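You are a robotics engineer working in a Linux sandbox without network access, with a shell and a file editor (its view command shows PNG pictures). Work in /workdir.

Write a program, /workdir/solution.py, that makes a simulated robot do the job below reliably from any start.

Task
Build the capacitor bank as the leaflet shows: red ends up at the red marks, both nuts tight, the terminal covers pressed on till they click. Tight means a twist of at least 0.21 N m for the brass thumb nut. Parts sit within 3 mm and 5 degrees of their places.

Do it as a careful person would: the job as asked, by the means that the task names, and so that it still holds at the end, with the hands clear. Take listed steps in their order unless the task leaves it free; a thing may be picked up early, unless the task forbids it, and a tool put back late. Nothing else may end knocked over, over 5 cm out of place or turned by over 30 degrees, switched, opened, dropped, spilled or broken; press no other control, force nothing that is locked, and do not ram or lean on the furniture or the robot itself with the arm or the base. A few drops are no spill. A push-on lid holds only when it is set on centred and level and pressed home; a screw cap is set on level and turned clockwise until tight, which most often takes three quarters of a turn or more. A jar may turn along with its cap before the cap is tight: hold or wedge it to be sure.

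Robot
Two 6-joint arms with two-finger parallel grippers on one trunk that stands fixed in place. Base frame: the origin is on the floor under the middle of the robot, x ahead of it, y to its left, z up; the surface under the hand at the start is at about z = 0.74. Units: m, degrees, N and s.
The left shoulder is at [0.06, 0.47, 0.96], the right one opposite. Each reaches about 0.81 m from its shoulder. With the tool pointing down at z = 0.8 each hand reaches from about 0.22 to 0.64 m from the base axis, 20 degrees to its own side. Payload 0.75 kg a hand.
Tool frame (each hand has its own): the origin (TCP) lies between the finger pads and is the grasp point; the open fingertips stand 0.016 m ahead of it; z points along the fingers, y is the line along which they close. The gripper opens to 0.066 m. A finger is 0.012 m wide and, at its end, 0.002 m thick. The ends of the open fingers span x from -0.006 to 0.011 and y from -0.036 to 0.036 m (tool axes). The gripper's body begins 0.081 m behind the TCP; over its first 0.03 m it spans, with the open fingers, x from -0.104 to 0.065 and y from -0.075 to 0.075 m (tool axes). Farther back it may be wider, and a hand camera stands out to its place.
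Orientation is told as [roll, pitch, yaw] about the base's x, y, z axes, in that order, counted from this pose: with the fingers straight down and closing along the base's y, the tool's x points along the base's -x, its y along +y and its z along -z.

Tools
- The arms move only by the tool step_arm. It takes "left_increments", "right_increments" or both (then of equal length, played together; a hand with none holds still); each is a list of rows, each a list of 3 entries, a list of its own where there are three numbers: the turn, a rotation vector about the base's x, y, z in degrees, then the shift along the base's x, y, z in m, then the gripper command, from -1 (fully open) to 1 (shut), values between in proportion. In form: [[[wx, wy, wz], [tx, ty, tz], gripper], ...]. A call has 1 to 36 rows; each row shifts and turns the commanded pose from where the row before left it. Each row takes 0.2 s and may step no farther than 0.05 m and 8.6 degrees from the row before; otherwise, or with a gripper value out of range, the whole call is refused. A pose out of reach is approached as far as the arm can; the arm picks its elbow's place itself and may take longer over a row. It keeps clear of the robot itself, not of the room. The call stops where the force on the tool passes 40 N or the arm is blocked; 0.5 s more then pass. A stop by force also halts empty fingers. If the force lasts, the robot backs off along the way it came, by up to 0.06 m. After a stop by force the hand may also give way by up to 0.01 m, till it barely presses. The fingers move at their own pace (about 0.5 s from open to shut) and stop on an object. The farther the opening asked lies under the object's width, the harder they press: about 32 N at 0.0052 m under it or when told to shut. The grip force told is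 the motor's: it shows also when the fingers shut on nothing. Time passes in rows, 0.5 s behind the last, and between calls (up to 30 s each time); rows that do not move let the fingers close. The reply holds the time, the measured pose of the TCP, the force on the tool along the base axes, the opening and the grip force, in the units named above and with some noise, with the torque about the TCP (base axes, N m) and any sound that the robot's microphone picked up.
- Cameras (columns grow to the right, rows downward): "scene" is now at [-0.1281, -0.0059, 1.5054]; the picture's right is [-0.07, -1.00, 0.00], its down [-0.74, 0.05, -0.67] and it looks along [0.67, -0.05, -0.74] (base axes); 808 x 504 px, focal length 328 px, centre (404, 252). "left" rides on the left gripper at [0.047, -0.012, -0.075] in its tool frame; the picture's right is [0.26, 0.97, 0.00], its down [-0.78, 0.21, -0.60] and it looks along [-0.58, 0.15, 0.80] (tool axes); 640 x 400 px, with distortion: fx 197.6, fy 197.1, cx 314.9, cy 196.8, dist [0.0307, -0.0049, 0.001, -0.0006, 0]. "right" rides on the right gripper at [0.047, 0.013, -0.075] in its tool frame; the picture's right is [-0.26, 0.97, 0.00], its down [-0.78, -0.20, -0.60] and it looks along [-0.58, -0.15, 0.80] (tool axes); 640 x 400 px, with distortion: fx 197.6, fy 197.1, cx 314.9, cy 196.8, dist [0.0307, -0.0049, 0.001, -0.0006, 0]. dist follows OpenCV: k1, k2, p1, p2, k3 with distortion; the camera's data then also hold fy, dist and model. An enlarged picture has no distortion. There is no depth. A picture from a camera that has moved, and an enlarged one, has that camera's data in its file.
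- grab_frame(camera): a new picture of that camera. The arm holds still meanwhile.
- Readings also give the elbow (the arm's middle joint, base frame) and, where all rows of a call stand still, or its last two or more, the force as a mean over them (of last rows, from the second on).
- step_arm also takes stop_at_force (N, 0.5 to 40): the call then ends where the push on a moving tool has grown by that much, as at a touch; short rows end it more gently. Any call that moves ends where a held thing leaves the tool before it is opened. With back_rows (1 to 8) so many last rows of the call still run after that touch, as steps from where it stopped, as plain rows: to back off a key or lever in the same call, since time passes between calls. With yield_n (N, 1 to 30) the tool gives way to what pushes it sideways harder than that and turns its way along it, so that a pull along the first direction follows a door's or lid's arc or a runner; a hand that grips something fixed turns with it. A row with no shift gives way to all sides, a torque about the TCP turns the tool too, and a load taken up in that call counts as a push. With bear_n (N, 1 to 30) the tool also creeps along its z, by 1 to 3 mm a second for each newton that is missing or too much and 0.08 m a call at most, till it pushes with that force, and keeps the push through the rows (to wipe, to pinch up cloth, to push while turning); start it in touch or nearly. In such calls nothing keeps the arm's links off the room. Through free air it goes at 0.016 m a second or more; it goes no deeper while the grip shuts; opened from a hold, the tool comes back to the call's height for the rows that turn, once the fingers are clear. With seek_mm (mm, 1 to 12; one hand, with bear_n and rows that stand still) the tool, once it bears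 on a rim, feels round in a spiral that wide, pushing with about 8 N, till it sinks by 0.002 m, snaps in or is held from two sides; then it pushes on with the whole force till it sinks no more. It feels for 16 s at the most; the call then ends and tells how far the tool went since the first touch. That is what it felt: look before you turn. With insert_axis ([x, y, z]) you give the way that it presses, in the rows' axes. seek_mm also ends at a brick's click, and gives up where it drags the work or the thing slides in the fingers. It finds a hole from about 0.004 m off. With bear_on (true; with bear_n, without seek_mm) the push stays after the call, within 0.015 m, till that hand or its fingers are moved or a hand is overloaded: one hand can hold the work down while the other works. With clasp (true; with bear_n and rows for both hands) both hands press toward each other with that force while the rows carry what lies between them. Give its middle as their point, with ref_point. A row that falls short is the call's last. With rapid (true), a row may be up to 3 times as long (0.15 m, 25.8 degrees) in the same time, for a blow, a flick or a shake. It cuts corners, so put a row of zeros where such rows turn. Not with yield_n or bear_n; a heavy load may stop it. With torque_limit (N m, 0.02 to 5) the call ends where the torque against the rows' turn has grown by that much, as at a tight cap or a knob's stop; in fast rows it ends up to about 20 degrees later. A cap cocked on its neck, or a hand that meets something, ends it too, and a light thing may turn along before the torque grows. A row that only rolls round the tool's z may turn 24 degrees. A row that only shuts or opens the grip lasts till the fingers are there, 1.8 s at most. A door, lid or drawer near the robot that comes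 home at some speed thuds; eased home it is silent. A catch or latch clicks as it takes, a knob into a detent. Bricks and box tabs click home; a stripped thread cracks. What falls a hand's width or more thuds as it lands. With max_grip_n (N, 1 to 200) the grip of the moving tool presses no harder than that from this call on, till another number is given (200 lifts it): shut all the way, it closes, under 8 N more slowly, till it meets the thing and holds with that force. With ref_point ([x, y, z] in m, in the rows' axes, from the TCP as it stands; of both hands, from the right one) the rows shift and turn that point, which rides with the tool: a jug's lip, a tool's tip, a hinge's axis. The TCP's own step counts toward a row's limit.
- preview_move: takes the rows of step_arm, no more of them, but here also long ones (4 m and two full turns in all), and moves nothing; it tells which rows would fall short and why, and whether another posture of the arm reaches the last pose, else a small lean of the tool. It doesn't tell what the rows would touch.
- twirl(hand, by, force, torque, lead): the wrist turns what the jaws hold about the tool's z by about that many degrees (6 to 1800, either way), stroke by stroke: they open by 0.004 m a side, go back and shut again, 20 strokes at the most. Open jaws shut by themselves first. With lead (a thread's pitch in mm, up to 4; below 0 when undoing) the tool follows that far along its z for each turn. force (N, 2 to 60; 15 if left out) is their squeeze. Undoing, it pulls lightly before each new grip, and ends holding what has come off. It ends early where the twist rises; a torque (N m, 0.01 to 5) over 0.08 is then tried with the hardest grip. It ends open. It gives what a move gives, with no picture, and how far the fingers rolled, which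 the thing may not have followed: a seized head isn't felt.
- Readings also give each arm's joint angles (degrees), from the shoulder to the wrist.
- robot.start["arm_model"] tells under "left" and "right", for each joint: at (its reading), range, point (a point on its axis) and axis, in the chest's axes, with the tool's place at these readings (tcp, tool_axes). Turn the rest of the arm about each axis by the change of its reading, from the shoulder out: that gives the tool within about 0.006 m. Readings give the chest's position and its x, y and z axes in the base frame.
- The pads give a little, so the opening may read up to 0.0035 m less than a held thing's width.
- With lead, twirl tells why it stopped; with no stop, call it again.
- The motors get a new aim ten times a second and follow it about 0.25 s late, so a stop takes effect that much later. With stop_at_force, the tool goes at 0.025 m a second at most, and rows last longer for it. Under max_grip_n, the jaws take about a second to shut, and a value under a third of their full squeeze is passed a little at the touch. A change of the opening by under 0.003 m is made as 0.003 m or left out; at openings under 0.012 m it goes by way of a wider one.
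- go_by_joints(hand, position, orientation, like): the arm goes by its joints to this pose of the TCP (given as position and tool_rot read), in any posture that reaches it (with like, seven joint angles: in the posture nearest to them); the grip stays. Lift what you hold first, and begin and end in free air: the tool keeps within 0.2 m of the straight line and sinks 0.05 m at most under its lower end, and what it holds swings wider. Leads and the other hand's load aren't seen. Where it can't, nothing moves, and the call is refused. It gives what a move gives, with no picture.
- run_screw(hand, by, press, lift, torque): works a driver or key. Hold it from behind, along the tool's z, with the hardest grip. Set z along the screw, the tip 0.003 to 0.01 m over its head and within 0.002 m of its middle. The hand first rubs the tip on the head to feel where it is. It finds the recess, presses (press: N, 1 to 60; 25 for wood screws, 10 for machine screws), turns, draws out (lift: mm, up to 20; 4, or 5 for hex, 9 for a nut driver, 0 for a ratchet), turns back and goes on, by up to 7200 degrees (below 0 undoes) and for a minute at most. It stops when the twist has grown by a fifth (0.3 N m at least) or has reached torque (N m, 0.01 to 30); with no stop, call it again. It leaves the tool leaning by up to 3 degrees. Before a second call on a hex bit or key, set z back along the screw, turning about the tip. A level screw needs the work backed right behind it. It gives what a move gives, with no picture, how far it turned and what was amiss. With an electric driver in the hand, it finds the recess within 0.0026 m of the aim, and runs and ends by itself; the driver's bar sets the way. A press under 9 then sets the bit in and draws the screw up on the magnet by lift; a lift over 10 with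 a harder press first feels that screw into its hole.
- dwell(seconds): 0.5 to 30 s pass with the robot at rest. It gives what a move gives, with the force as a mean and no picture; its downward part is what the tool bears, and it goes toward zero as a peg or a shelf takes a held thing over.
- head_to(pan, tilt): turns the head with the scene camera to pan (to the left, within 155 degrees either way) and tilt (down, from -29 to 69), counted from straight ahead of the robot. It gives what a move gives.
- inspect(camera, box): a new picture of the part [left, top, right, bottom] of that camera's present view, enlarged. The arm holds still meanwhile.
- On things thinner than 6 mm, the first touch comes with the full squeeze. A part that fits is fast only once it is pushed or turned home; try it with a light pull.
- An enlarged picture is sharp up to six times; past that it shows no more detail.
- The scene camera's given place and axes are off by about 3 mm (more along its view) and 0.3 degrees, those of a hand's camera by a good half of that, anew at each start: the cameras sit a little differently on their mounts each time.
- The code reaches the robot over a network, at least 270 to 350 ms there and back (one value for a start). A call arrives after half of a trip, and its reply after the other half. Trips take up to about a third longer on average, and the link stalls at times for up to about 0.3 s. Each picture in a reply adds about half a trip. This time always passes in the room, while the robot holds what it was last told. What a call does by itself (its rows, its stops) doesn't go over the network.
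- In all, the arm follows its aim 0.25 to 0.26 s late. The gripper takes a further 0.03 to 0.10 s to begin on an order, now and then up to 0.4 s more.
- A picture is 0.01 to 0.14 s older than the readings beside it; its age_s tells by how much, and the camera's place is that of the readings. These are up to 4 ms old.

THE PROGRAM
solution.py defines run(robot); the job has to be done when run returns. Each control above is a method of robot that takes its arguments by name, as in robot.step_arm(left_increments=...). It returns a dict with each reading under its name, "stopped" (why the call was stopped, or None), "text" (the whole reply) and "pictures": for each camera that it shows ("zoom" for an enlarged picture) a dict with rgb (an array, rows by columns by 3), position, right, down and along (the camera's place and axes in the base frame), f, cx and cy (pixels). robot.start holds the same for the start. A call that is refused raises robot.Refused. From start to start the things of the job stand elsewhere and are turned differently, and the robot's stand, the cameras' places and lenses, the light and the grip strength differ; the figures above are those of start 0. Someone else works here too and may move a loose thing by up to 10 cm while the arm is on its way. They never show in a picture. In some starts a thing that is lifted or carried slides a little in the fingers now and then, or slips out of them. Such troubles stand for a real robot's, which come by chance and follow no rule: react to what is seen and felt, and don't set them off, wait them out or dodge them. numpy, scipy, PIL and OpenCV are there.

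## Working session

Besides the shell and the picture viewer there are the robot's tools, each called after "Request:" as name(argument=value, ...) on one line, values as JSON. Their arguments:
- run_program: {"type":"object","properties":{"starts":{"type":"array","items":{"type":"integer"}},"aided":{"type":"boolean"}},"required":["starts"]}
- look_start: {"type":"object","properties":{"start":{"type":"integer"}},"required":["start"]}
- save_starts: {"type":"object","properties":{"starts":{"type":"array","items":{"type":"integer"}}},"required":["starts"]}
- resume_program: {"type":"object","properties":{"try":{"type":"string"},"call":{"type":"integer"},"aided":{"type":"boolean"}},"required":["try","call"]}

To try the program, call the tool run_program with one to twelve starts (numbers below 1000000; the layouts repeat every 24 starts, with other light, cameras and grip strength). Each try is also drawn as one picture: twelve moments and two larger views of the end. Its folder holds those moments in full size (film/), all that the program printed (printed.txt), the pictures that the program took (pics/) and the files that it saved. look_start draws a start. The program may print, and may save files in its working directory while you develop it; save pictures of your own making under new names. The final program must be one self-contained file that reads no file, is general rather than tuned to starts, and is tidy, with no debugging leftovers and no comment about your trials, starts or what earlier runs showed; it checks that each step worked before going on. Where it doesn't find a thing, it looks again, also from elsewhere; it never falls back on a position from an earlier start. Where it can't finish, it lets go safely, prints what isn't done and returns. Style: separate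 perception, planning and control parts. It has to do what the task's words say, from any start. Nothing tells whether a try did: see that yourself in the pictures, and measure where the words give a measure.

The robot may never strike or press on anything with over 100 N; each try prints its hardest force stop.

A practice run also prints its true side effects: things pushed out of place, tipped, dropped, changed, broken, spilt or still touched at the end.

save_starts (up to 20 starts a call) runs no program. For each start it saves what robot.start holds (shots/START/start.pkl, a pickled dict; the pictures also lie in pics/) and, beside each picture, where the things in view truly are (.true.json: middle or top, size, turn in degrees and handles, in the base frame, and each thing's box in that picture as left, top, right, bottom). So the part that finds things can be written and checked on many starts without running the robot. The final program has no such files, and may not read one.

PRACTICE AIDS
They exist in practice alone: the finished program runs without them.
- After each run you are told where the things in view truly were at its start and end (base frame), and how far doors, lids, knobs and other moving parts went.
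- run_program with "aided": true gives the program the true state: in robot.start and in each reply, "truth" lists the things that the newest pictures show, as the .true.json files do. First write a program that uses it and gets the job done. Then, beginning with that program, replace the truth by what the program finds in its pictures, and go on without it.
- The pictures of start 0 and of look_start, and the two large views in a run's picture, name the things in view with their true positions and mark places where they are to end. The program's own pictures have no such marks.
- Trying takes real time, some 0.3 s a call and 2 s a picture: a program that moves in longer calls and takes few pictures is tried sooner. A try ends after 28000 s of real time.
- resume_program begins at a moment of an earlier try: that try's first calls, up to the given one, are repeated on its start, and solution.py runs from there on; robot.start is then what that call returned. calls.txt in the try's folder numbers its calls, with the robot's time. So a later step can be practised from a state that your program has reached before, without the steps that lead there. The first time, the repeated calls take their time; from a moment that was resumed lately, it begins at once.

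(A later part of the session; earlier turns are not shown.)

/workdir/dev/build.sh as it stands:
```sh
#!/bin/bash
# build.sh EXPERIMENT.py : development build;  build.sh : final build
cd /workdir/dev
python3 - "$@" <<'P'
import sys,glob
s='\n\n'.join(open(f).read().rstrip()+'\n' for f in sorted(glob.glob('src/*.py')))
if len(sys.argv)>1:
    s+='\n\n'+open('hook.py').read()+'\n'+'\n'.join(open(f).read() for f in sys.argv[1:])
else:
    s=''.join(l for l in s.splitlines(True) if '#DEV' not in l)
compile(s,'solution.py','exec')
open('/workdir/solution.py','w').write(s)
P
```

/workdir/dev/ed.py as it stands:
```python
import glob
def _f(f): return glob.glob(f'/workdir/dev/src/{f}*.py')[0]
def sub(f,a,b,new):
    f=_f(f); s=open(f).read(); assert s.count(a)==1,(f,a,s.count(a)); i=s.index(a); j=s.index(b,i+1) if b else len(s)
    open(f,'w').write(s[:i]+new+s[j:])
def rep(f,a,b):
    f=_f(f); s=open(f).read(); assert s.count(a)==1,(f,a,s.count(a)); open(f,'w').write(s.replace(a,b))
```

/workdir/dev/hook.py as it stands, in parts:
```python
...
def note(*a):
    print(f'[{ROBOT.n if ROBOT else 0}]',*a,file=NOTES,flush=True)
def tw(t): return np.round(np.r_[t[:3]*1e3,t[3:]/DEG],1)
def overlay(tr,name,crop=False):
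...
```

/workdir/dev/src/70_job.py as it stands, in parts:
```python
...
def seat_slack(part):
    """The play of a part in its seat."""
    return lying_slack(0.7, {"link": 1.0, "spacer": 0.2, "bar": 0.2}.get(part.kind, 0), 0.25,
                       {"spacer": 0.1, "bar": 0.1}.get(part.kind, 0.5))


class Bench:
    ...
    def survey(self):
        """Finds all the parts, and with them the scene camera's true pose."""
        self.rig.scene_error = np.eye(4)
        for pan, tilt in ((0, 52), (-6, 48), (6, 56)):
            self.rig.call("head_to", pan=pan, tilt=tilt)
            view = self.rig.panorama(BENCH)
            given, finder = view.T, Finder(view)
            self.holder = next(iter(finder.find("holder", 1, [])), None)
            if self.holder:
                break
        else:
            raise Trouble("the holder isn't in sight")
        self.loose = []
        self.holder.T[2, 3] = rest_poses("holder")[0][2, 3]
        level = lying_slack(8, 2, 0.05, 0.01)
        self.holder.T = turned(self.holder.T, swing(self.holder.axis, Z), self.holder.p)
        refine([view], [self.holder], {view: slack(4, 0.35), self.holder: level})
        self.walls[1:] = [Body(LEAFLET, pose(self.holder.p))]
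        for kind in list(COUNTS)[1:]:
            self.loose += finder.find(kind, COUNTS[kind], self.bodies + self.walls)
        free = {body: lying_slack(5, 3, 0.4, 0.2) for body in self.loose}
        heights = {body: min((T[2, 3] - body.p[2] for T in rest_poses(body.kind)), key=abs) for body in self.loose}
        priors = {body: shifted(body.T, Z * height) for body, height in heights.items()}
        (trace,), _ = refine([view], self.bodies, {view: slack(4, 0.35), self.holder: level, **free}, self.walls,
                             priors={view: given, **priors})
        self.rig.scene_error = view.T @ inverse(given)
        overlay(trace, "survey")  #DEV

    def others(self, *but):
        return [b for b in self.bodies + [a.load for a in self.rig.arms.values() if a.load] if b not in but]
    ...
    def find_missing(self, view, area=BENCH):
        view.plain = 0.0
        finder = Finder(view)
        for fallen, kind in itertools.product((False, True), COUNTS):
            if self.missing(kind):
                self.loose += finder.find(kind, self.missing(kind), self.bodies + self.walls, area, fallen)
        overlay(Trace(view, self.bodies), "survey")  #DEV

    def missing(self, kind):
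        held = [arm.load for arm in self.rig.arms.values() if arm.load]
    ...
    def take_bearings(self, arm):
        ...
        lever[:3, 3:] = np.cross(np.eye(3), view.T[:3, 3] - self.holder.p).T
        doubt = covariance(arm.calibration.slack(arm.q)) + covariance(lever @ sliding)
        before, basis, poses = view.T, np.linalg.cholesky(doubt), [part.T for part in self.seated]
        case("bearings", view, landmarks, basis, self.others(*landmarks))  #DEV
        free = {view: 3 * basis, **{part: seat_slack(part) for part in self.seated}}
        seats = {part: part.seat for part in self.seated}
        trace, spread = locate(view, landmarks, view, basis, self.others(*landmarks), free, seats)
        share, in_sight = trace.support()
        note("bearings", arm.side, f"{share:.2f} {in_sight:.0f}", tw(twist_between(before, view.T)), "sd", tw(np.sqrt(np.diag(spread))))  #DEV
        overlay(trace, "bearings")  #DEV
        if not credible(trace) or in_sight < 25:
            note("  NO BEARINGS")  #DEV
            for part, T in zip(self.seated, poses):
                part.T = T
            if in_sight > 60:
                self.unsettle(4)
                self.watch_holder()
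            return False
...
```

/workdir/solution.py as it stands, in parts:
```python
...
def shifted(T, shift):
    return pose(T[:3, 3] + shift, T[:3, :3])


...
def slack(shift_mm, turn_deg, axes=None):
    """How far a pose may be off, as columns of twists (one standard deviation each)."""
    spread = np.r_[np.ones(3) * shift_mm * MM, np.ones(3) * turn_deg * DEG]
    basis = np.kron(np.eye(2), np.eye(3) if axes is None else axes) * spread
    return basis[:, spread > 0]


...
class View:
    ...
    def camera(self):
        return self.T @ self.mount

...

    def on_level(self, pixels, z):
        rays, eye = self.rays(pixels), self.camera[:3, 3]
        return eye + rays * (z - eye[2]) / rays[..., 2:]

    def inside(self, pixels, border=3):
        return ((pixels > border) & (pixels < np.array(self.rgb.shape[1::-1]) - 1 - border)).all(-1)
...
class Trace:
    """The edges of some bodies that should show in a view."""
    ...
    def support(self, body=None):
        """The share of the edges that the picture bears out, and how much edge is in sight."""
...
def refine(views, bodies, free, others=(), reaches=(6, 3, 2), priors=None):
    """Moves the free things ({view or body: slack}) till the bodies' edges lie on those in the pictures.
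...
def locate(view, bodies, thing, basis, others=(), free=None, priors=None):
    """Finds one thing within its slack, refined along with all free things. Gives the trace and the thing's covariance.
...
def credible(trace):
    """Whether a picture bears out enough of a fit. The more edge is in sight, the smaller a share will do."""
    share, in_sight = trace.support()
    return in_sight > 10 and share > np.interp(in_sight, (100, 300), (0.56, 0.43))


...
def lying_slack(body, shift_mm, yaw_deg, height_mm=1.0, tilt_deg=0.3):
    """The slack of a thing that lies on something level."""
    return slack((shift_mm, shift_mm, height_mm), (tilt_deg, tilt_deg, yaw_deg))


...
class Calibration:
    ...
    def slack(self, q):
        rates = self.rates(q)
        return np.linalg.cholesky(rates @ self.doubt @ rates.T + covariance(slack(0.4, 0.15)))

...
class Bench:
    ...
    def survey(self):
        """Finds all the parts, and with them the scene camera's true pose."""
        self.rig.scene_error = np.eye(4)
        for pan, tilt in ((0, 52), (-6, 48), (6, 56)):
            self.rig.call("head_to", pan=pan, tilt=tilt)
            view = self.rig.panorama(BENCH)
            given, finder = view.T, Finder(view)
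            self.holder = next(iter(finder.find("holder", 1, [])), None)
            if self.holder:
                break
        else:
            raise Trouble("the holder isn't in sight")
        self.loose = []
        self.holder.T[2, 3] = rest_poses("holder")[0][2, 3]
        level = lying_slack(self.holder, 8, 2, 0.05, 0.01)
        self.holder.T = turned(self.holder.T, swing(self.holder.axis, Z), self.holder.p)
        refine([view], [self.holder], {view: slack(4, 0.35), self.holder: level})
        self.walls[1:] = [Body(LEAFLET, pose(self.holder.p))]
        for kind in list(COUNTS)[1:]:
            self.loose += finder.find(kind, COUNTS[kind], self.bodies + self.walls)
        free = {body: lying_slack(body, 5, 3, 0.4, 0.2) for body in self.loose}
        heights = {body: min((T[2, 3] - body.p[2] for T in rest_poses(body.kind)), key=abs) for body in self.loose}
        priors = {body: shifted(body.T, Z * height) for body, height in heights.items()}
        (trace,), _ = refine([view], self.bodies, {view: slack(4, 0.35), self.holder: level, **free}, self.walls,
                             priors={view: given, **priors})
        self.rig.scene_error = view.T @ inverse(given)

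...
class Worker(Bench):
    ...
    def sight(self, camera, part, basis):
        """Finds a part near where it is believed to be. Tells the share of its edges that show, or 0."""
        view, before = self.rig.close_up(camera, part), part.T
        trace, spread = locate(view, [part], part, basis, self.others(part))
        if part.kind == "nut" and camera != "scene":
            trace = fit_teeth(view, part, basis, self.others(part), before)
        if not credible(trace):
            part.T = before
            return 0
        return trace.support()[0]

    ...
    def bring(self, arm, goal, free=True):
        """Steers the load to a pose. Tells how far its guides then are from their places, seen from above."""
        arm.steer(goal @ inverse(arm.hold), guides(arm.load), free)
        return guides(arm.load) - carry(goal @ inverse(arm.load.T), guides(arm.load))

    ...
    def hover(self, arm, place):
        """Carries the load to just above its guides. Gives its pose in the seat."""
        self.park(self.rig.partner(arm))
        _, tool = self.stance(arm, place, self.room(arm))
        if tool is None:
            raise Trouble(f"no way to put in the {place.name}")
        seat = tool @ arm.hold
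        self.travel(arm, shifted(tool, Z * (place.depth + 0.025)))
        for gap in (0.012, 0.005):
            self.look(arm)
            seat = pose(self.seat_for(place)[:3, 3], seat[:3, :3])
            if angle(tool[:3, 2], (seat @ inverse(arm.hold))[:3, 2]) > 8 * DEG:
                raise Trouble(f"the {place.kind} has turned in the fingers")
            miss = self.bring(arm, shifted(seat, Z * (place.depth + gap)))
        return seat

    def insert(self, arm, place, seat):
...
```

```bash
cd /workdir/dev; PYTHONPATH=. python3 - <<'P'
from ed import *
rep('20','''    def on_level(self, pixels, z):
        rays, eye = self.rays(pixels), self.camera[:3, 3]
        return eye + rays * (z - eye[2]) / rays[..., 2:]

''','')
rep('70','''        (trace,), _ = refine([view], self.bodies, {view: slack(4, 0.35), self.holder: level, **free}, self.walls,
                             priors={view: given, **priors})
''','''        refine([view], self.bodies, {view: slack(4, 0.35), self.holder: level, **free}, self.walls,
               priors={view: given, **priors})
''')
rep('70','''        overlay(trace, "survey")  #DEV

    def others''','''        overlay(Trace(view, self.bodies), "survey")  #DEV

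    def others''')
rep('70','''        share, in_sight = trace.support()
        note("bearings", arm.side, f"{share:.2f} {in_sight:.0f}"''','''        _, in_sight = trace.support()
        note("bearings", arm.side, f"{_:.2f} {in_sight:.0f}"''')
rep('70','''    return lying_slack(0.7, {"link": 1.0, "spacer": 0.2, "bar": 0.2}.get(part.kind, 0), 0.25,
                       {"spacer": 0.1, "bar": 0.1}.get(part.kind, 0.5))''','''    yaw, tilt = {"link": (1.0, 0.5), "spacer": (0.2, 0.1), "bar": (0.2, 0.1)}.get(part.kind, (0, 0.5))
    return lying_slack(0.7, yaw, 0.25, tilt)''')
rep('75','''        trace, spread = locate(view, [part], part, basis, self.others(part))''','''        trace, _ = locate(view, [part], part, basis, self.others(part))''')
rep('75','''"sd", tw(np.sqrt(np.diag(spread))))  #DEV
        overlay(trace, "sight")''','''"sd", tw(np.sqrt(np.diag(_))))  #DEV
        overlay(trace, "sight")''')
rep('75','''            miss = self.bring(arm, shifted(seat, Z * (place.depth + gap)))
            note("  bring", gap, (miss * 1e3).round(1).ravel())  #DEV
''','''            self.bring(arm, shifted(seat, Z * (place.depth + gap)))
''')
P
./build.sh; cd ..; sed -n 1,420p solution.py
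```

```text
"""Builds the capacitor bank of the leaflet with two arms.

The file has five parts: geometry, the shapes of the parts, perception, planning and control.
Lengths are in metres and angles in radians, except in the shape tables, which are in millimetres.
"""
import functools
import itertools

import cv2
import numpy as np
from scipy.spatial import ConvexHull
from scipy.spatial.transform import Rotation

cv2.setNumThreads(1)

# ======================================================================================
# Geometry
# ======================================================================================

MM = 1e-3
DEG = np.pi / 180
X, Y, Z = np.eye(3)


def unit(v):
    v = np.asarray(v, float)
    return v / np.maximum(np.linalg.norm(v, axis=-1, keepdims=True), 1e-12)


def size(v):
    return float(np.linalg.norm(v))


def turn(rotvec):
    return Rotation.from_rotvec(rotvec).as_matrix()


def rotvec(R):
    return Rotation.from_matrix(R).as_rotvec()


def swing(a, b):
    """The least rotation that takes direction a to direction b."""
    axis = np.cross(a, b)
    if size(axis) < 1e-9:
        axis = np.cross(a, X if abs(unit(a)[0]) < 0.9 else Y) * 1e-9
    return turn(unit(axis) * np.arctan2(size(axis), np.dot(a, b)))


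def angle(a, b):
    return float(np.arctan2(size(np.cross(a, b)), np.dot(a, b)))


def pose(p=(0, 0, 0), R=None):
    T = np.eye(4)
    T[:3, 3] = p
    if R is not None:
        T[:3, :3] = R
    return T


def inverse(T):
    return pose(-T[:3, :3].T @ T[:3, 3], T[:3, :3].T)


def carry(T, points):
    return np.asarray(points) @ T[:3, :3].T + T[:3, 3]


def shifted(T, shift):
    return pose(T[:3, 3] + shift, T[:3, :3])


def turned(T, R, pivot):
    return pose(pivot + R @ (T[:3, 3] - pivot), R @ T[:3, :3])


def nudged(T, twist):
    """T after a twist: a shift, then a rotation vector about T's origin, both in base axes."""
    return pose(T[:3, 3] + twist[:3], turn(twist[3:]) @ T[:3, :3])


def twist_between(A, B):
    return np.r_[B[:3, 3] - A[:3, 3], rotvec(B[:3, :3] @ A[:3, :3].T)]


def slack(shift_mm, turn_deg, axes=None):
    """How far a pose may be off, as columns of twists (one standard deviation each)."""
    spread = np.r_[np.ones(3) * shift_mm * MM, np.ones(3) * turn_deg * DEG]
    basis = np.kron(np.eye(2), np.eye(3) if axes is None else axes) * spread
    return basis[:, spread > 0]


def covariance(basis):
    return basis @ basis.T


# ======================================================================================
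# Shapes of the parts (millimetres)
# ======================================================================================

# The colour qualities by which an edge is told from its background.
PALE, DARK, RED, BLUE, GREEN, BRASS, STEEL, PLAIN = range(8)   # a plain edge shows only from close by
NONE = -1
TELLING = [BLUE, RED, GREEN, BRASS, DARK, STEEL, PALE, NONE]   # of two tints that meet, the earlier tells more


class Drum:
    """An upright solid cylinder."""

    def __init__(self, x, y, radius, low, high):
        self.centre = np.array([x, y]) * MM
        self.radius, self.low, self.high = radius * MM, low * MM, high * MM

    def blocks(self, start, ray):
        flat, run = start[:, :2] - self.centre, ray[:, :2]
        a, b = (run * run).sum(1) + 1e-15, (flat * run).sum(1)
        root = b * b - a * ((flat * flat).sum(1) - self.radius ** 2)
        half = np.sqrt(np.maximum(root, 0))
        rise = np.where(np.abs(ray[:, 2]) < 1e-9, 1e-9, ray[:, 2])
        ends = (np.array([[self.low], [self.high]]) - start[:, 2]) / rise
        enter = np.maximum(np.maximum((-b - half) / a, ends.min(0)), 0)
        leave = np.minimum(np.minimum((-b + half) / a, ends.max(0)), 1)
        return (root > 0) & (enter < leave)

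    def distance(self, points):
        side = np.linalg.norm(points[..., :2] - self.centre, axis=-1) - self.radius
        end = np.maximum(self.low - points[..., 2], points[..., 2] - self.high)
        return np.hypot(np.maximum(side, 0), np.maximum(end, 0)) + np.minimum(np.maximum(side, end), 0)

    def surface(self, step):
        heights = np.linspace(self.low, self.high, int((self.high - self.low) / step) + 2)
        rings = [(self.radius, z) for z in heights]
        rings += [(r, z) for r in np.arange(0, self.radius, step) for z in heights[[0, -1]]]
        return np.array([(*(self.centre + r * np.array([np.cos(a), np.sin(a)])), z)
                         for r, z in rings for a in np.arange(0, 2 * np.pi, step / max(r, step))])


class Hull:
    """A convex solid, which may have upright round holes (x, y, radius)."""

    def __init__(self, corners, holes=(), margin=0.0):
        self.corners = np.array(corners, float) * MM
        self.planes = np.unique(ConvexHull(self.corners).equations.round(7), axis=0)
        self.planes[:, 3] -= margin * MM
        self.holes = np.array(holes, float).reshape(-1, 3) * MM

    def blocks(self, start, ray):
        height = start @ self.planes[:, :3].T + self.planes[:, 3]
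        rate = ray @ self.planes[:, :3].T
        at = -height / np.where(np.abs(rate) < 1e-12, 1e-12, rate)
        enter = np.where(rate <= -1e-12, at, 0).max(1).clip(0)
        leave = np.where(rate > -1e-12, at, 1).min(1).clip(None, 1)
        hit = enter < leave
        for x, y, radius in self.holes:
            ends = [start[:, :2] + t[:, None] * ray[:, :2] - (x, y) for t in (enter, leave)]
            hit &= np.linalg.norm(ends, axis=2).max(0) > radius
        return hit

    def distance(self, points):
        return (points @ self.planes[:, :3].T + self.planes[:, 3]).max(-1)

    def surface(self, step):
        points = [self.corners]
        for triangle in self.corners[ConvexHull(self.corners).simplices]:
            count = int(size(np.ptp(triangle, axis=0)) / step * 1.5) + 1
            points.append(np.array([(i, j, count - i - j) for i in range(count + 1) for j in range(count + 1 - i)])
                          @ triangle / count)
        points = np.vstack(points)
        return points[np.unique(np.round(points / step), axis=0, return_index=True)[1]]


def box(xs, ys, zs, holes=(), margin=0.0):
    return Hull(list(itertools.product(xs, ys, zs)), holes, margin)


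def rectangle(x, y, half_x, half_y, corner=0.0, step=3.0):
    """Samples of an outline: places, outward normals and lengths."""
    rows = []
    for normal in np.array([[1.0, 0], [0, 1], [-1, 0], [0, -1]]):
        along = np.array([-normal[1], normal[0]])
        out, half = (half_x, half_y - corner) if normal[0] else (half_y, half_x - corner)
        count = max(1, round(2 * half / step))
        for s in (np.arange(count) + 0.5) / count * 2 - 1:
            rows.append([*((x, y) + normal * out + along * s * half), *normal, 2 * half / count])
        if corner:
            slant = unit(normal + along)
            rows.append([*((x, y) + normal * (out - corner) + along * half + slant * corner), *slant, corner])
    return np.array(rows)


def circle(x, y, radius, step=3.0, hole=False):
    count = max(16, round(2 * np.pi * radius / step))
    around = np.arange(count) * 2 * np.pi / count
    radial = np.c_[np.cos(around), np.sin(around)]
    return np.c_[(x, y) + radius * radial, -radial if hole else radial, np.full(count, 2 * np.pi * radius / count)]


class Shape:
    """The edges, round flanks and solids of a part, in its own frame."""

    def __init__(self):
        self.edges = np.zeros((0, 22))
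        self.flanks = []
        self.solids = []

    def probes(self):
        """Points all over the surface, the closer the smaller the solid."""
        return np.vstack([solid.surface(0.006 if len(self.edges) else 0.012) for solid in self.solids])

    def bounds(self):
        return self.probes.min(0), self.probes.max(0)

    def distance(self, points):
        return np.min([solid.distance(points) for solid in self.solids], 0)

    def add_edge(self, outline, z, first, second, crease=NONE):
        """An edge between two faces, each given as (normal, way into the face, tint).

        The directions are (outward, upward) pairs. Where both faces show, the first has more of the crease's tint.
        """
        count = len(outline)
        out = np.c_[outline[:, 2:4], np.zeros(count)]
        directions = [d[0] * out + d[1] * Z for face in (first, second) for d in face[:2]]
        rows = np.c_[outline[:, :2] * MM, np.full(count, z * MM), np.cross(Z, out), np.hstack(directions),
                     np.tile([first[2], second[2], crease], (count, 1)), outline[:, 4] * MM]
        self.edges = np.vstack([self.edges, rows])

    def add_paint(self, outline, z, tint):
        self.add_edge(outline, z, ((0, 1), (-1, 0), tint), ((0, 1), (1, 0), NONE), tint)

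    def add_plate(self, half_x, half_y, corner, low, high, tint, holes=(), step=3.0, crease=PALE, foot=None):
        foot = tint if foot is None else foot
        for outline in [rectangle(0, 0, half_x, half_y, corner, step)] + [circle(*h, step, True) for h in holes]:
            self.add_edge(outline, high, ((0, 1), (-1, 0), tint), ((1, 0), (0, -1), foot), crease)
            self.add_edge(outline, low, ((0, -1), (-1, 0), tint), ((1, 0), (0, 1), foot))
        self.solids.append(box((-half_x, half_x), (-half_y, half_y), (low, high), holes))
        return self

    def add_lathe(self, profile, y=0.0, step=3.0):
        """A round body. The profile runs upward as (radius, z, tint of the face that begins there)."""
        faces = []
        for (r0, z0, tint), (r1, z1, _) in zip(profile, profile[1:]):
            run = unit([r1 - r0, z1 - z0])
            faces.append(((run[1], -run[0]), run, tint))
            if z1 > z0:
                self.solids.append(Drum(0, y, min(r0, r1), z0, z1))
            if r0 == r1 and z1 - z0 > 2.5 and tint != NONE:
                self.flanks.append((y * MM, r0 * MM, z0 * MM, z1 * MM, tint, step * MM))
        for (radius, z, _), below, above in zip(profile[1:], faces, faces[1:]):
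            pair = sorted([(below[0], -below[1], below[2]), above], key=lambda face: TELLING.index(face[2]))
            crease = pair[0][2] if pair[0][2] != pair[1][2] or pair[0][2] == NONE else PLAIN
            self.add_edge(circle(0, y, radius, step), z, *pair, crease)
        return self

    def outline(self, eye):
        """The edges that face a camera at eye: places, tangents, ways into the part, tints and lengths."""
        e = self.edges
        sight = unit(eye - e[:, :3])
        first, second = (e[:, 6:9] * sight).sum(1), (e[:, 12:15] * sight).sum(1)
        tint = np.where(first > 0, np.where(second > 0, e[:, 20], e[:, 18]), np.where(second > 0, e[:, 19], NONE))
        lift = unit(e[:, 6:9] + e[:, 12:15])
        flatter = np.where((first > second)[:, None], e[:, 9:12], -e[:, 15:18])
        inward = np.where((np.minimum(first, second) > 0)[:, None], flatter, -lift)
        rows = [np.c_[e[:, :6], inward, lift, tint, e[:, 21]][tint != NONE]]
        for y, radius, low, high, tint, step in self.flanks:
            away = eye[:2] - (0, y)
            if size(away) > radius * 1.05:
                count = max(2, round((high - low) / step))
                for side in (-1, 1):
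                    around = np.arctan2(away[1], away[0]) + side * np.arccos(radius / size(away))
                    out = np.array([np.cos(around), np.sin(around), 0])
                    row = np.tile(np.r_[radius * out + y * Y, Z, -out, out, tint, (high - low) / count], (count, 1))
                    row[:, 2] = low + (np.arange(count) + 0.5) / count * (high - low)
                    rows.append(row)
        return np.vstack(rows)


# The holder's frame: origin on its floor, y along the row of cells toward the red end, z up.
SLOTS = [130 - 52 * k for k in range(6)]
POSTS = (184, -184)
POST_TOP = 118


def holder_shape():
    shape = Shape().add_plate(37.2, 204.3, 5, -14, 0, DARK, step=8, crease=NONE, foot=NONE)
    for side in (-1, 1):
        for y in POSTS:
            shape.add_paint(rectangle(25 * side, y, 8.2, 16.2), 0, RED if y > 0 else PALE)
        for y in SLOTS[0::2]:
            long, short = rectangle(33 * side, y, 1.4, 8.2, step=2), rectangle(33 * side, y, 4.5, 1.4, step=1.5)
            shape.add_paint(long[np.abs(long[:, 1] - y) > 2.5], 0, RED)
            shape.add_paint(short[np.abs(short[:, 0] - 33 * side) > 2.5], 0, RED)
        for y in SLOTS[1::2]:
            shape.add_paint(rectangle(33 * side, y, 1.4, 8.2, step=2), 0, PALE)
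        shape.solids += [box((21 * side, 28 * side), (y - 11, y + 11), (0, 15)) for y in SLOTS]
    for y in POSTS:
        shape.add_lathe([(9, 0, DARK), (9, 64, DARK), (4, 64, STEEL), (4, POST_TOP - 1.5, STEEL),
                         (3, POST_TOP, STEEL), (0, POST_TOP, NONE)], y)
    return shape


def cell_shape():
    """Origin in the middle, z toward the red end."""
    return Shape().add_lathe([
        (0, -44.5, STEEL), (4.8, -44.5, STEEL), (6, -43.3, STEEL), (6, -40, STEEL), (13, -40, STEEL), (13, -38, STEEL),
        (21, -38, STEEL), (23, -36, STEEL), (23, -26, BLUE), (23, 26, RED), (23, 36, RED), (21, 38, RED),
        (13, 38, STEEL), (13, 40, STEEL), (6, 40, STEEL), (6, 43.3, STEEL), (4.8, 44.5, STEEL), (0, 44.5, NONE)])


def terminal_shape(tint):
    return Shape().add_lathe([(0, 0, BRASS), (14, 0, BRASS), (14, 4.5, BRASS), (13.5, 5, BRASS), (9, 5, tint),
                              (9, 15.5, tint), (7.4, 17.5, tint), (4, 17.5, BRASS), (4, 31.5, BRASS),
                              (3, 33, BRASS), (0, 33, NONE)], step=2)


def knurl_shape():
    """The nut as it shows from close by, with its 24 teeth."""
    shape, around = Shape(), np.arange(49) * np.pi / 24
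    corners = np.where(np.arange(49) % 2, 13.3, 14)[:, None] * np.c_[np.cos(around), np.sin(around)]
    runs = np.diff(corners, axis=0)
    teeth = np.c_[corners[:-1] + runs / 2, unit(runs[:, ::-1] * (1, -1)), np.linalg.norm(runs, axis=1)]
    bore, hub = circle(0, 0, 4.3, 2, hole=True), circle(0, 0, 8, 2)
    for outline, z, up, tint in ((teeth, 13, 1, BRASS), (teeth, 4, -1, BRASS), (hub, 0, -1, BRASS),
                                 (bore, 13, 1, PLAIN), (bore, 0, -1, PLAIN)):
        shape.add_edge(outline, z, ((0, up), (-1, 0), tint), ((1, 0), (0, -up), tint), PLAIN)
    shape.solids = [Drum(0, 0, 13.3, 4, 13), Drum(0, 0, 8, 0, 4)]
    return shape


def cover_shape(tint):
    profile = [(0, 0, tint), (10, 0, tint), (10, 17, tint), (8.75, 20.8, tint), (0, 20.8, NONE)]
    shape = Shape().add_lathe(profile, step=2)
    shape.add_edge(circle(0, 0, 4, 2, hole=True), 0, ((0, -1), (-1, 0), PLAIN), ((1, 0), (0, 1), NONE), PLAIN)
    return shape


def finger_shape(side):
    """One finger in the tool's frame, with the hand shut."""
    shape = Shape()
    blade = [(6, 0, 18), (-6, 0, 18), (6, 2.5, 18), (-6, 2.5, 18), (18, 7, -36), (22, 19.5, -38), (-33, 10, -54),
             (-33, 26, -54), (20, 8, -59), (20, 26, -59)]
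    knuckle = [(x, y, z) for x, z in [(18, -36), (24, -42), (26, -51), (23, -57), (0, -57)] for y in (8, 26)]
    root = itertools.product((-23, 21), (8, 26), (-57, -90))
    shape.solids = [Hull(np.array(list(corners)) * (1, side, 1), margin=1.0) for corners in (blade, knuckle, root)]
    return shape


def blocks(*solids):
    """A shape without edges: it only hides things and stands in the way."""
    shape = Shape()
    shape.solids = list(solids)
    return shape


POST_HOLES = [(0, y, 4.7) for y in POSTS]
SHAPES = {
    "holder": holder_shape(),
    "cell": cell_shape(),
    "link": Shape().add_plate(11.9, 39, 3, -2.5, 2.5, STEEL, [(0, 26, 6.8), (0, -26, 6.8)], crease=STEEL, foot=NONE),
    "spacer": Shape().add_plate(29, 198, 4, -3, 3, PALE, [(0, y, 23.7) for y in SLOTS] + POST_HOLES, 5, foot=NONE),
    "bar": Shape().add_plate(17, 198, 4, -5, 5, GREEN, [(0, 130, 10.5), (0, -130, 10.5)] + POST_HOLES, 5),
    "red terminal": terminal_shape(RED),
    "white terminal": terminal_shape(STEEL),
    "nut": Shape().add_lathe([(0, 0, NONE), (8, 0, NONE), (8, 4, NONE), (13.6, 4, BRASS), (13.6, 13, BRASS),
                              (4.3, 13, STEEL), (0, 13, NONE)], step=2),
    "red cover": cover_shape(RED),
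    "black cover": cover_shape(DARK),
}
KNURL = knurl_shape()
FINGERS = {side: finger_shape(side) for side in (-1, 1)}
HAND = blocks(box((-104, 65), (-75, 75), (-111, -81)), box((-60, 45), (-40, 40), (-230, -111)),
              box((38, 65), (-25, 25), (-81, -64)))
LIMB = blocks(box((-32, 32), (-32, 32), (-25, 325)))
# The robot's own deck in the base frame, and the leaflet on its stand as it lies from the holder.
DECK = blocks(box((-400, 185), (-700, 700), (700, 835)))
LEAFLET = blocks(Hull([(x, y, z) for x, z in [(211, -14), (355, 256), (355, -14)] for y in (-212, 212)]))


# ======================================================================================
# Perception: fitting shapes to pictures
# ======================================================================================

class Body:
    """A thing with a shape and a believed pose in the base frame."""

    def __init__(self, shape, T, kind=""):
        self.shape, self.T, self.kind = shape, T, kind

    @property
    def p(self):
        return self.T[:3, 3]

    @property
    def axis(self):
        return self.T[:3, 2]


def tints(rgb):
    """The colour qualities of white-balanced pixels (0 to 1), in the order of their numbers."""
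    r, g, b = rgb[..., 0], rgb[..., 1], rgb[..., 2]
    warm = np.minimum(r, g)
    low, high = np.minimum(warm, b), np.maximum(np.maximum(r, g), b)
    scale = 1 / (high + 0.06)
    pale = 0.45 * np.log(low + 0.04)
    return np.stack([pale, -0.45 * np.log(high + 0.04),
                     np.maximum((r - np.maximum(g, b)) * scale - 0.15, 0),
                     np.maximum((b - np.maximum(r, g)) * scale, 0),
                     np.maximum((g - np.maximum(r, b)) * scale, 0) * 2,
                     np.maximum((warm - b - 2 * np.maximum(g - r, 0)) * scale, 0) * 1.2,
                     pale, 0 * pale], -1)


def greyness(rgb):
    """1 for pixels without colour, 0 for those with a clear one."""
    return np.clip((0.42 - np.ptp(rgb, axis=-1) / (rgb.max(-1) + 0.1)) / 0.14, 0, 1)
```

```bash
cd /workdir/dev; ./build.sh; cp ../solution.py final_ctx12a.py; ./build.sh full.py; cat full.py
```

```text
def job(robot):
    B=Builder(robot); B.build(); note('===== END',f't={ROBOT.t:.0f} real={time.time()-ROBOT.t0:.0f}')
```

Request:
run_program(starts=[41,42,43,46,49,50,51,53])

```text
start 41: the program ran to its end; ended at 1333 s after 744 calls; force stops 0; side effects: none; picture: runs/042_start41/film.png
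truly, at the start (base frame, m): capacitor cell middle [0.325, 0.231, 0.763], turned 75.0 degrees; capacitor cell middle [0.471, 0.228, 0.792], turned 74.0 degrees; capacitor cell middle [0.624, 0.161, 0.763], turned -41.0 degrees; capacitor cell middle [0.395, 0.152, 0.792], turned 102.0 degrees; capacitor cell middle [0.547, 0.152, 0.792], turned -64.0 degrees; capacitor cell middle [0.547, 0.228, 0.792], turned 130.0 degrees; link bar middle [0.343, -0.107, 0.756], turned -5.0 degrees; link bar middle [0.338, -0.159, 0.756], turned -8.0 degrees; link bar middle [0.333, -0.211, 0.756], turned -6.0 degrees; link bar middle [0.328, -0.262, 0.756], turned -4.0 degrees; link bar middle [0.323, -0.314, 0.756], turned -7.0 degrees; cell spacer middle [0.569, -0.143, 0.759], turned -90.0 degrees; clamp bar middle [0.646, -0.143, 0.761], turned -90.0 degrees; red terminal middle [0.589, -0.44, 0.756], turned 24.0 degrees; white terminal middle [0.719, -0.422, 0.756], turned 178.0 degrees; red terminal cover middle [0.443, -0.372, 0.751], turned 46.0 degrees
truly, at the end (base frame, m): capacitor cell middle [0.471, -0.155, 0.799], turned 150.0 degrees; capacitor cell middle [0.471, 0.001, 0.799], turned -121.0 degrees; capacitor cell middle [0.471, -0.26, 0.799], turned 120.0 degrees; capacitor cell middle [0.471, -0.207, 0.799], turned 7.0 degrees; capacitor cell middle [0.471, -0.051, 0.799], turned 39.0 degrees; capacitor cell middle [0.471, -0.104, 0.799], turned 173.0 degrees; link bar middle [0.471, -0.025, 0.756], turned 90.0 degrees; link bar middle [0.472, -0.077, 0.841], turned 90.0 degrees; link bar middle [0.471, -0.13, 0.756], turned 90.0 degrees; link bar middle [0.471, -0.181, 0.841], turned 90.0 degrees; link bar middle [0.472, -0.234, 0.756], turned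 90.0 degrees; cell spacer middle [0.471, -0.13, 0.821], turned -90.0 degrees; clamp bar middle [0.646, -0.143, 0.761], turned -90.0 degrees; red terminal middle [0.472, 0.001, 0.855], turned 45.0 degrees; white terminal middle [0.8, -0.411, 0.756], turned -175.0 degrees; red terminal cover middle [0.443, -0.372, 0.751], turned 46.0 degrees
Stopped, as no white terminal is in sight. Not done: white terminal, clamp bar, nut 1, nut 2, tightening the nuts, red cover, black cover, clearing the hands.

start 42: the program ran to its end; ended at 1941 s after 1234 calls; force stops 0; side effects: none; picture: runs/042_start42/film.png
truly, at the start (base frame, m): capacitor cell middle [0.315, 0.081, 0.763], turned 139.0 degrees; capacitor cell middle [0.471, 0.228, 0.792], turned 74.0 degrees; capacitor cell middle [0.32, 0.195, 0.763], turned 83.0 degrees; capacitor cell middle [0.395, 0.152, 0.792], turned 102.0 degrees; capacitor cell middle [0.686, 0.149, 0.763], turned 86.0 degrees; capacitor cell middle [0.547, 0.228, 0.792], turned 130.0 degrees; link bar middle [0.357, -0.003, 0.756], turned 1.0 degrees; link bar middle [0.357, -0.055, 0.756], turned -2.0 degrees; link bar middle [0.358, -0.107, 0.756], turned 0.0 degrees; link bar middle [0.358, -0.159, 0.756], turned 2.0 degrees; link bar middle [0.359, -0.211, 0.756], turned -1.0 degrees; cell spacer middle [0.567, -0.123, 0.759], turned -91.0 degrees; clamp bar middle [0.644, -0.124, 0.761], turned -91.0 degrees; red terminal middle [0.434, -0.387, 0.756], turned 179.0 degrees; white terminal middle [0.464, -0.503, 0.756], turned 46.0 degrees; red terminal cover middle [0.308, -0.379, 0.751], turned 59.0 degrees
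truly, at the end (base frame, m): capacitor cell middle [0.47, -0.051, 0.799], turned 150.0 degrees; capacitor cell middle [0.47, 0.0, 0.799], turned 80.0 degrees; capacitor cell middle [0.471, -0.155, 0.799], turned 150.0 degrees; capacitor cell middle [0.47, -0.104, 0.799], turned 8.0 degrees; capacitor cell middle [0.471, -0.259, 0.799], turned 119.0 degrees; capacitor cell middle [0.471, -0.207, 0.799], turned -19.0 degrees; link bar middle [0.471, -0.234, 0.756], turned 91.0 degrees; cell spacer middle [0.471, -0.129, 0.821], turned -90.0 degrees; clamp bar middle [0.47, -0.13, 0.849], turned -90.0 degrees; white terminal middle [0.472, -0.26, 0.855], turned 81.0 degrees; red terminal cover middle [0.471, 0.0, 0.867], turned 178.0 degrees; brass thumb nut middle [0.47, 0.054, 0.86], turned -47.0 degrees; black terminal cover middle [0.472, -0.26, 0.867], turned -62.0 degrees; brass thumb nut middle [0.471, -0.314, 0.86], turned 19.0 degrees
The capacitor bank is built.

start 43: the program ran to its end; ended at 1917 s after 1219 calls; force stops 0; side effects: none; picture: runs/042_start43/film.png
truly, at the start (base frame, m): capacitor cell middle [0.331, 0.049, 0.763], turned -28.0 degrees; capacitor cell middle [0.428, 0.22, 0.792], turned 68.0 degrees; capacitor cell middle [0.641, 0.173, 0.763], turned 76.0 degrees; capacitor cell middle [0.344, 0.152, 0.792], turned 96.0 degrees; capacitor cell middle [0.36, 0.29, 0.763], turned -170.0 degrees; capacitor cell middle [0.503, 0.212, 0.792], turned 124.0 degrees; link bar middle [0.347, -0.077, 0.756], turned 1.0 degrees; link bar middle [0.347, -0.129, 0.756], turned -2.0 degrees; link bar middle [0.346, -0.181, 0.756], turned 0.0 degrees; link bar middle [0.346, -0.233, 0.756], turned 2.0 degrees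; link bar middle [0.346, -0.285, 0.756], turned -1.0 degrees; cell spacer middle [0.569, -0.135, 0.759], turned -90.0 degrees; clamp bar middle [0.646, -0.135, 0.761], turned -90.0 degrees; red terminal middle [0.536, -0.415, 0.756], turned 39.0 degrees; white terminal middle [0.538, -0.495, 0.756], turned 81.0 degrees; red terminal cover middle [0.478, -0.392, 0.751], turned 7.0 degrees
truly, at the end (base frame, m): capacitor cell middle [0.468, -0.051, 0.799], turned 150.0 degrees; capacitor cell middle [0.469, -0.103, 0.799], turned 42.0 degrees; capacitor cell middle [0.47, -0.259, 0.799], turned -179.0 degrees; capacitor cell middle [0.468, 0.001, 0.799], turned 19.0 degrees; capacitor cell middle [0.469, -0.154, 0.799], turned 150.0 degrees; capacitor cell middle [0.469, -0.207, 0.799], turned 17.0 degrees; link bar middle [0.469, -0.025, 0.756], turned 90.0 degrees; link bar middle [0.469, -0.129, 0.756], turned 90.0 degrees; link bar middle [0.47, -0.233, 0.756], turned 90.0 degrees; cell spacer middle [0.469, -0.129, 0.821], turned -90.0 degrees; clamp bar middle [0.468, -0.13, 0.849], turned -90.0 degrees; white terminal middle [0.469, -0.259, 0.855], turned 118.0 degrees; red terminal cover middle [0.468, 0.001, 0.867], turned -26.0 degrees; brass thumb nut middle [0.469, 0.054, 0.86], turned -63.0 degrees; black terminal cover middle [0.469, -0.259, 0.867], turned 154.0 degrees; brass thumb nut middle [0.47, -0.314, 0.86], turned -147.0 degrees
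The capacitor bank is built.

start 46: the program ran to its end; ended at 2092 s after 1302 calls; force stops 0; side effects: none; picture: runs/042_start46/film.png
truly, at the start (base frame, m): capacitor cell middle [0.312, 0.199, 0.763], turned -89.0 degrees; capacitor cell middle [0.471, 0.228, 0.792], turned 74.0 degrees; capacitor cell middle [0.322, 0.104, 0.763], turned 90.0 degrees; capacitor cell middle [0.395, 0.152, 0.792], turned 102.0 degrees; capacitor cell middle [0.636, 0.216, 0.763], turned 30.0 degrees; capacitor cell middle [0.547, 0.228, 0.792], turned 130.0 degrees; link bar middle [0.358, 0.003, 0.756], turned -6.0 degrees; link bar middle [0.351, -0.049, 0.756], turned -9.0 degrees; link bar middle [0.344, -0.1, 0.756], turned -7.0 degrees; link bar middle [0.338, -0.152, 0.756], turned -5.0 degrees; link bar middle [0.331, -0.203, 0.756], turned -8.0 degrees; cell spacer middle [0.565, -0.123, 0.759], turned -88.0 degrees; clamp bar middle [0.642, -0.12, 0.761], turned -88.0 degrees; red terminal middle [0.552, -0.452, 0.756], turned -91.0 degrees; white terminal middle [0.561, -0.376, 0.756], turned -175.0 degrees; red terminal cover middle [0.492, -0.387, 0.751], turned -158.0 degrees
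truly, at the end (base frame, m): capacitor cell middle [0.472, -0.156, 0.799], turned 154.0 degrees; capacitor cell middle [0.472, 0.0, 0.799], turned 78.0 degrees; capacitor cell middle [0.472, -0.052, 0.799], turned 150.0 degrees; capacitor cell middle [0.472, -0.104, 0.799], turned 22.0 degrees; capacitor cell middle [0.473, -0.259, 0.799], turned 117.0 degrees; capacitor cell middle [0.472, -0.208, 0.799], turned -12.0 degrees; link bar middle [0.472, -0.129, 0.756], turned 90.0 degrees; link bar middle [0.472, -0.234, 0.756], turned 91.0 degrees; cell spacer middle [0.472, -0.13, 0.821], turned -90.0 degrees; clamp bar middle [0.471, -0.13, 0.849], turned -90.0 degrees; white terminal middle [0.473, -0.26, 0.855], turned -175.0 degrees; red terminal cover middle [0.472, 0.0, 0.867], turned 155.0 degrees; brass thumb nut middle [0.472, 0.054, 0.86], turned -10.0 degrees; black terminal cover middle [0.473, -0.26, 0.867], turned 96.0 degrees; brass thumb nut middle [0.472, -0.314, 0.86], turned 55.0 degrees
The capacitor bank is built.

start 49: the program ran to its end; ended at 2185 s after 1385 calls; force stops 0; side effects: none; picture: runs/042_start49/film.png
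truly, at the start (base frame, m): capacitor cell middle [0.312, 0.274, 0.763], turned 149.0 degrees; capacitor cell middle [0.471, 0.228, 0.792], turned 74.0 degrees; capacitor cell middle [0.384, 0.044, 0.763], turned 109.0 degrees; capacitor cell middle [0.395, 0.152, 0.792], turned 102.0 degrees; capacitor cell middle [0.678, 0.145, 0.763], turned -29.0 degrees; capacitor cell middle [0.547, 0.228, 0.792], turned 130.0 degrees; link bar middle [0.329, -0.117, 0.756], turned 5.0 degrees; link bar middle [0.333, -0.168, 0.756], turned 2.0 degrees; link bar middle [0.337, -0.22, 0.756], turned 4.0 degrees; link bar middle [0.341, -0.272, 0.756], turned 6.0 degrees; link bar middle [0.344, -0.324, 0.756], turned 3.0 degrees; cell spacer middle [0.565, -0.13, 0.759], turned -93.0 degrees; clamp bar middle [0.642, -0.134, 0.761], turned -93.0 degrees; red terminal middle [0.665, -0.42, 0.756], turned -38.0 degrees; white terminal middle [0.575, -0.433, 0.756], turned 63.0 degrees; red terminal cover middle [0.505, -0.394, 0.751], turned 80.0 degrees
truly, at the end (base frame, m): capacitor cell middle [0.471, -0.051, 0.799], turned 120.0 degrees; capacitor cell middle [0.471, 0.001, 0.799], turned 78.0 degrees; capacitor cell middle [0.472, -0.155, 0.799], turned 149.0 degrees; capacitor cell middle [0.472, -0.103, 0.799], turned 22.0 degrees; capacitor cell middle [0.472, -0.259, 0.799], turned 151.0 degrees; capacitor cell middle [0.472, -0.206, 0.799], turned -11.0 degrees; link bar middle [0.472, -0.025, 0.756], turned 90.0 degrees; link bar middle [0.472, -0.13, 0.756], turned 91.0 degrees; link bar middle [0.472, -0.233, 0.756], turned 90.0 degrees; cell spacer middle [0.472, -0.129, 0.821], turned -90.0 degrees; clamp bar middle [0.471, -0.13, 0.849], turned -90.0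 degrees; white terminal middle [0.472, -0.259, 0.855], turned 89.0 degrees; red terminal cover middle [0.471, 0.001, 0.867], turned 45.0 degrees; brass thumb nut middle [0.471, 0.054, 0.86], turned -172.0 degrees; black terminal cover middle [0.472, -0.259, 0.867], turned -95.0 degrees; brass thumb nut middle [0.472, -0.314, 0.86], turned -74.0 degrees
The capacitor bank is built.

start 50: the program ran to its end; ended at 2139 s after 1315 calls; force stops 0; side effects: none; picture: runs/042_start50/film.png
truly, at the start (base frame, m): capacitor cell middle [0.319, 0.196, 0.763], turned 101.0 degrees; capacitor cell middle [0.498, 0.245, 0.792], turned 72.0 degrees; capacitor cell middle [0.326, 0.064, 0.763], turned 26.0 degrees; capacitor cell middle [0.419, 0.171, 0.792], turned 100.0 degrees; capacitor cell middle [0.666, 0.183, 0.763], turned 106.0 degrees; capacitor cell middle [0.574, 0.242, 0.792], turned 128.0 degrees; link bar middle [0.375, -0.032, 0.756], turned -2.0 degrees; link bar middle [0.372, -0.083, 0.756], turned -5.0 degrees; link bar middle [0.369, -0.135, 0.756], turned -3.0 degrees; link bar middle [0.366, -0.187, 0.756], turned -1.0 degrees; link bar middle [0.363, -0.239, 0.756], turned -4.0 degrees; cell spacer middle [0.565, -0.111, 0.759], turned -88.0 degrees; clamp bar middle [0.642, -0.108, 0.761], turned -88.0 degrees; red terminal middle [0.548, -0.413, 0.756], turned 109.0 degrees; white terminal middle [0.617, -0.49, 0.756], turned 70.0 degrees; red terminal cover middle [0.387, -0.357, 0.751], turned -169.0 degrees
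truly, at the end (base frame, m): capacitor cell middle [0.472, -0.155, 0.799], turned 149.0 degrees; capacitor cell middle [0.471, -0.102, 0.799], turned 18.0 degrees; capacitor cell middle [0.471, -0.051, 0.799], turned 150.0 degrees; capacitor cell middle [0.47, 0.0, 0.799], turned -10.0 degrees; capacitor cell middle [0.472, -0.26, 0.799], turned -179.0 degrees; capacitor cell middle [0.472, -0.206, 0.799], turned -33.0 degrees; link bar middle [0.472, -0.129, 0.756], turned 91.0 degrees; link bar middle [0.472, -0.233, 0.756], turned -90.0 degrees; cell spacer middle [0.472, -0.129, 0.821], turned -90.0 degrees; clamp bar middle [0.471, -0.13, 0.849], turned -90.0 degrees; white terminal middle [0.473, -0.26, 0.855], turned 91.0 degrees; red terminal cover middle [0.47, 0.0, 0.867], turned 164.0 degrees; brass thumb nut middle [0.471, 0.055, 0.86], turned -29.0 degrees; black terminal cover middle [0.473, -0.26, 0.867], turned -89.0 degrees; brass thumb nut middle [0.472, -0.313, 0.86], turned 138.0 degrees
The capacitor bank is built.

start 51: the program ran to its end; ended at 2054 s after 1285 calls; force stops 0; side effects: none; picture: runs/042_start51/film.png
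truly, at the start (base frame, m): capacitor cell middle [0.282, 0.173, 0.763], turned 133.0 degrees; capacitor cell middle [0.468, 0.235, 0.792], turned 75.0 degrees; capacitor cell middle [0.361, 0.065, 0.763], turned 7.0 degrees; capacitor cell middle [0.393, 0.157, 0.792], turned 103.0 degrees; capacitor cell middle [0.664, 0.196, 0.763], turned 174.0 degrees; capacitor cell middle [0.544, 0.236, 0.792], turned 131.0 degrees; link bar middle [0.328, -0.022, 0.756], turned 9.0 degrees; link bar middle [0.335, -0.073, 0.756], turned 6.0 degrees; link bar middle [0.341, -0.125, 0.756], turned 8.0 degrees; link bar middle [0.348, -0.176, 0.756], turned 10.0 degrees; link bar middle [0.355, -0.228, 0.756], turned 7.0 degrees; cell spacer middle [0.565, -0.148, 0.759], turned -90.0 degrees; clamp bar middle [0.642, -0.148, 0.761], turned -90.0 degrees; red terminal middle [0.625, -0.426, 0.756], turned 78.0 degrees; white terminal middle [0.443, -0.466, 0.756], turned -153.0 degrees; red terminal cover middle [0.349, -0.283, 0.751], turned 166.0 degrees
truly, at the end (base frame, m): capacitor cell middle [0.471, -0.156, 0.799], turned 26.0 degrees; capacitor cell middle [0.47, -0.208, 0.799], turned 45.0 degrees; capacitor cell middle [0.471, -0.052, 0.799], turned 149.0 degrees; capacitor cell middle [0.472, 0.0, 0.799], turned 35.0 degrees; capacitor cell middle [0.47, -0.26, 0.799], turned 138.0 degrees; capacitor cell middle [0.471, -0.105, 0.799], turned 8.0 degrees; link bar middle [0.472, -0.026, 0.756], turned 89.0 degrees; link bar middle [0.47, -0.234, 0.756], turned 89.0 degrees; cell spacer middle [0.471, -0.131, 0.821], turned -91.0 degrees; clamp bar middle [0.47, -0.131, 0.849], turned -91.0 degrees; white terminal middle [0.47, -0.261, 0.855], turned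 -127.0 degrees; red terminal cover middle [0.473, 0.0, 0.867], turned -103.0 degrees; brass thumb nut middle [0.473, 0.054, 0.86], turned -169.0 degrees; black terminal cover middle [0.47, -0.261, 0.867], turned -126.0 degrees; brass thumb nut middle [0.469, -0.314, 0.86], turned -173.0 degrees
The capacitor bank is built.

start 53: the program ran to its end; ended at 1973 s after 1251 calls; force stops 0; side effects: none; picture: runs/042_start53/film.png
truly, at the start (base frame, m): capacitor cell middle [0.311, 0.008, 0.763], turned 117.0 degrees; capacitor cell middle [0.413, 0.243, 0.792], turned 71.0 degrees; capacitor cell middle [0.653, 0.149, 0.763], turned 14.0 degrees; capacitor cell middle [0.333, 0.172, 0.792], turned 99.0 degrees; capacitor cell middle [0.566, 0.133, 0.763], turned -2.0 degrees; capacitor cell middle [0.489, 0.238, 0.792], turned 127.0 degrees; link bar middle [0.313, -0.099, 0.756], turned 5.0 degrees; link bar middle [0.316, -0.151, 0.756], turned 2.0 degrees; link bar middle [0.319, -0.203, 0.756], turned 4.0 degrees; link bar middle [0.323, -0.254, 0.756], turned 6.0 degrees; link bar middle [0.326, -0.306, 0.756], turned 3.0 degrees; cell spacer middle [0.52, -0.13, 0.759], turned -90.0 degrees; clamp bar middle [0.597, -0.13, 0.761], turned -90.0 degrees; red terminal middle [0.575, -0.381, 0.756], turned -48.0 degrees; white terminal middle [0.543, -0.439, 0.756], turned -38.0 degrees; red terminal cover middle [0.411, -0.379, 0.751], turned -101.0 degrees
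truly, at the end (base frame, m): capacitor cell middle [0.42, -0.051, 0.799], turned 149.0 degrees; capacitor cell middle [0.421, 0.001, 0.799], turned 5.0 degrees; capacitor cell middle [0.42, -0.259, 0.799], turned -64.0 degrees; capacitor cell middle [0.42, -0.208, 0.799], turned 11.0 degrees; capacitor cell middle [0.421, -0.156, 0.799], turned 150.0 degrees; capacitor cell middle [0.421, -0.103, 0.799], turned -32.0 degrees; link bar middle [0.421, -0.026, 0.756], turned -90.0 degrees; link bar middle [0.421, -0.13, 0.756], turned 89.0 degrees; link bar middle [0.42, -0.233, 0.756], turned -90.0 degrees; cell spacer middle [0.42, -0.129, 0.821], turned -90.0 degrees; clamp bar middle [0.42, -0.13, 0.849], turned -90.0 degrees; white terminal middle [0.42, -0.259, 0.855], turned -13.0 degrees; red terminal cover middle [0.421, 0.001, 0.867], turned -121.0 degrees; brass thumb nut middle [0.422, 0.054, 0.86], turned 0.0 degrees; black terminal cover middle [0.42, -0.259, 0.867], turned 6.0 degrees; brass thumb nut middle [0.419, -0.314, 0.86], turned 77.0 degrees
The capacitor bank is built.
```

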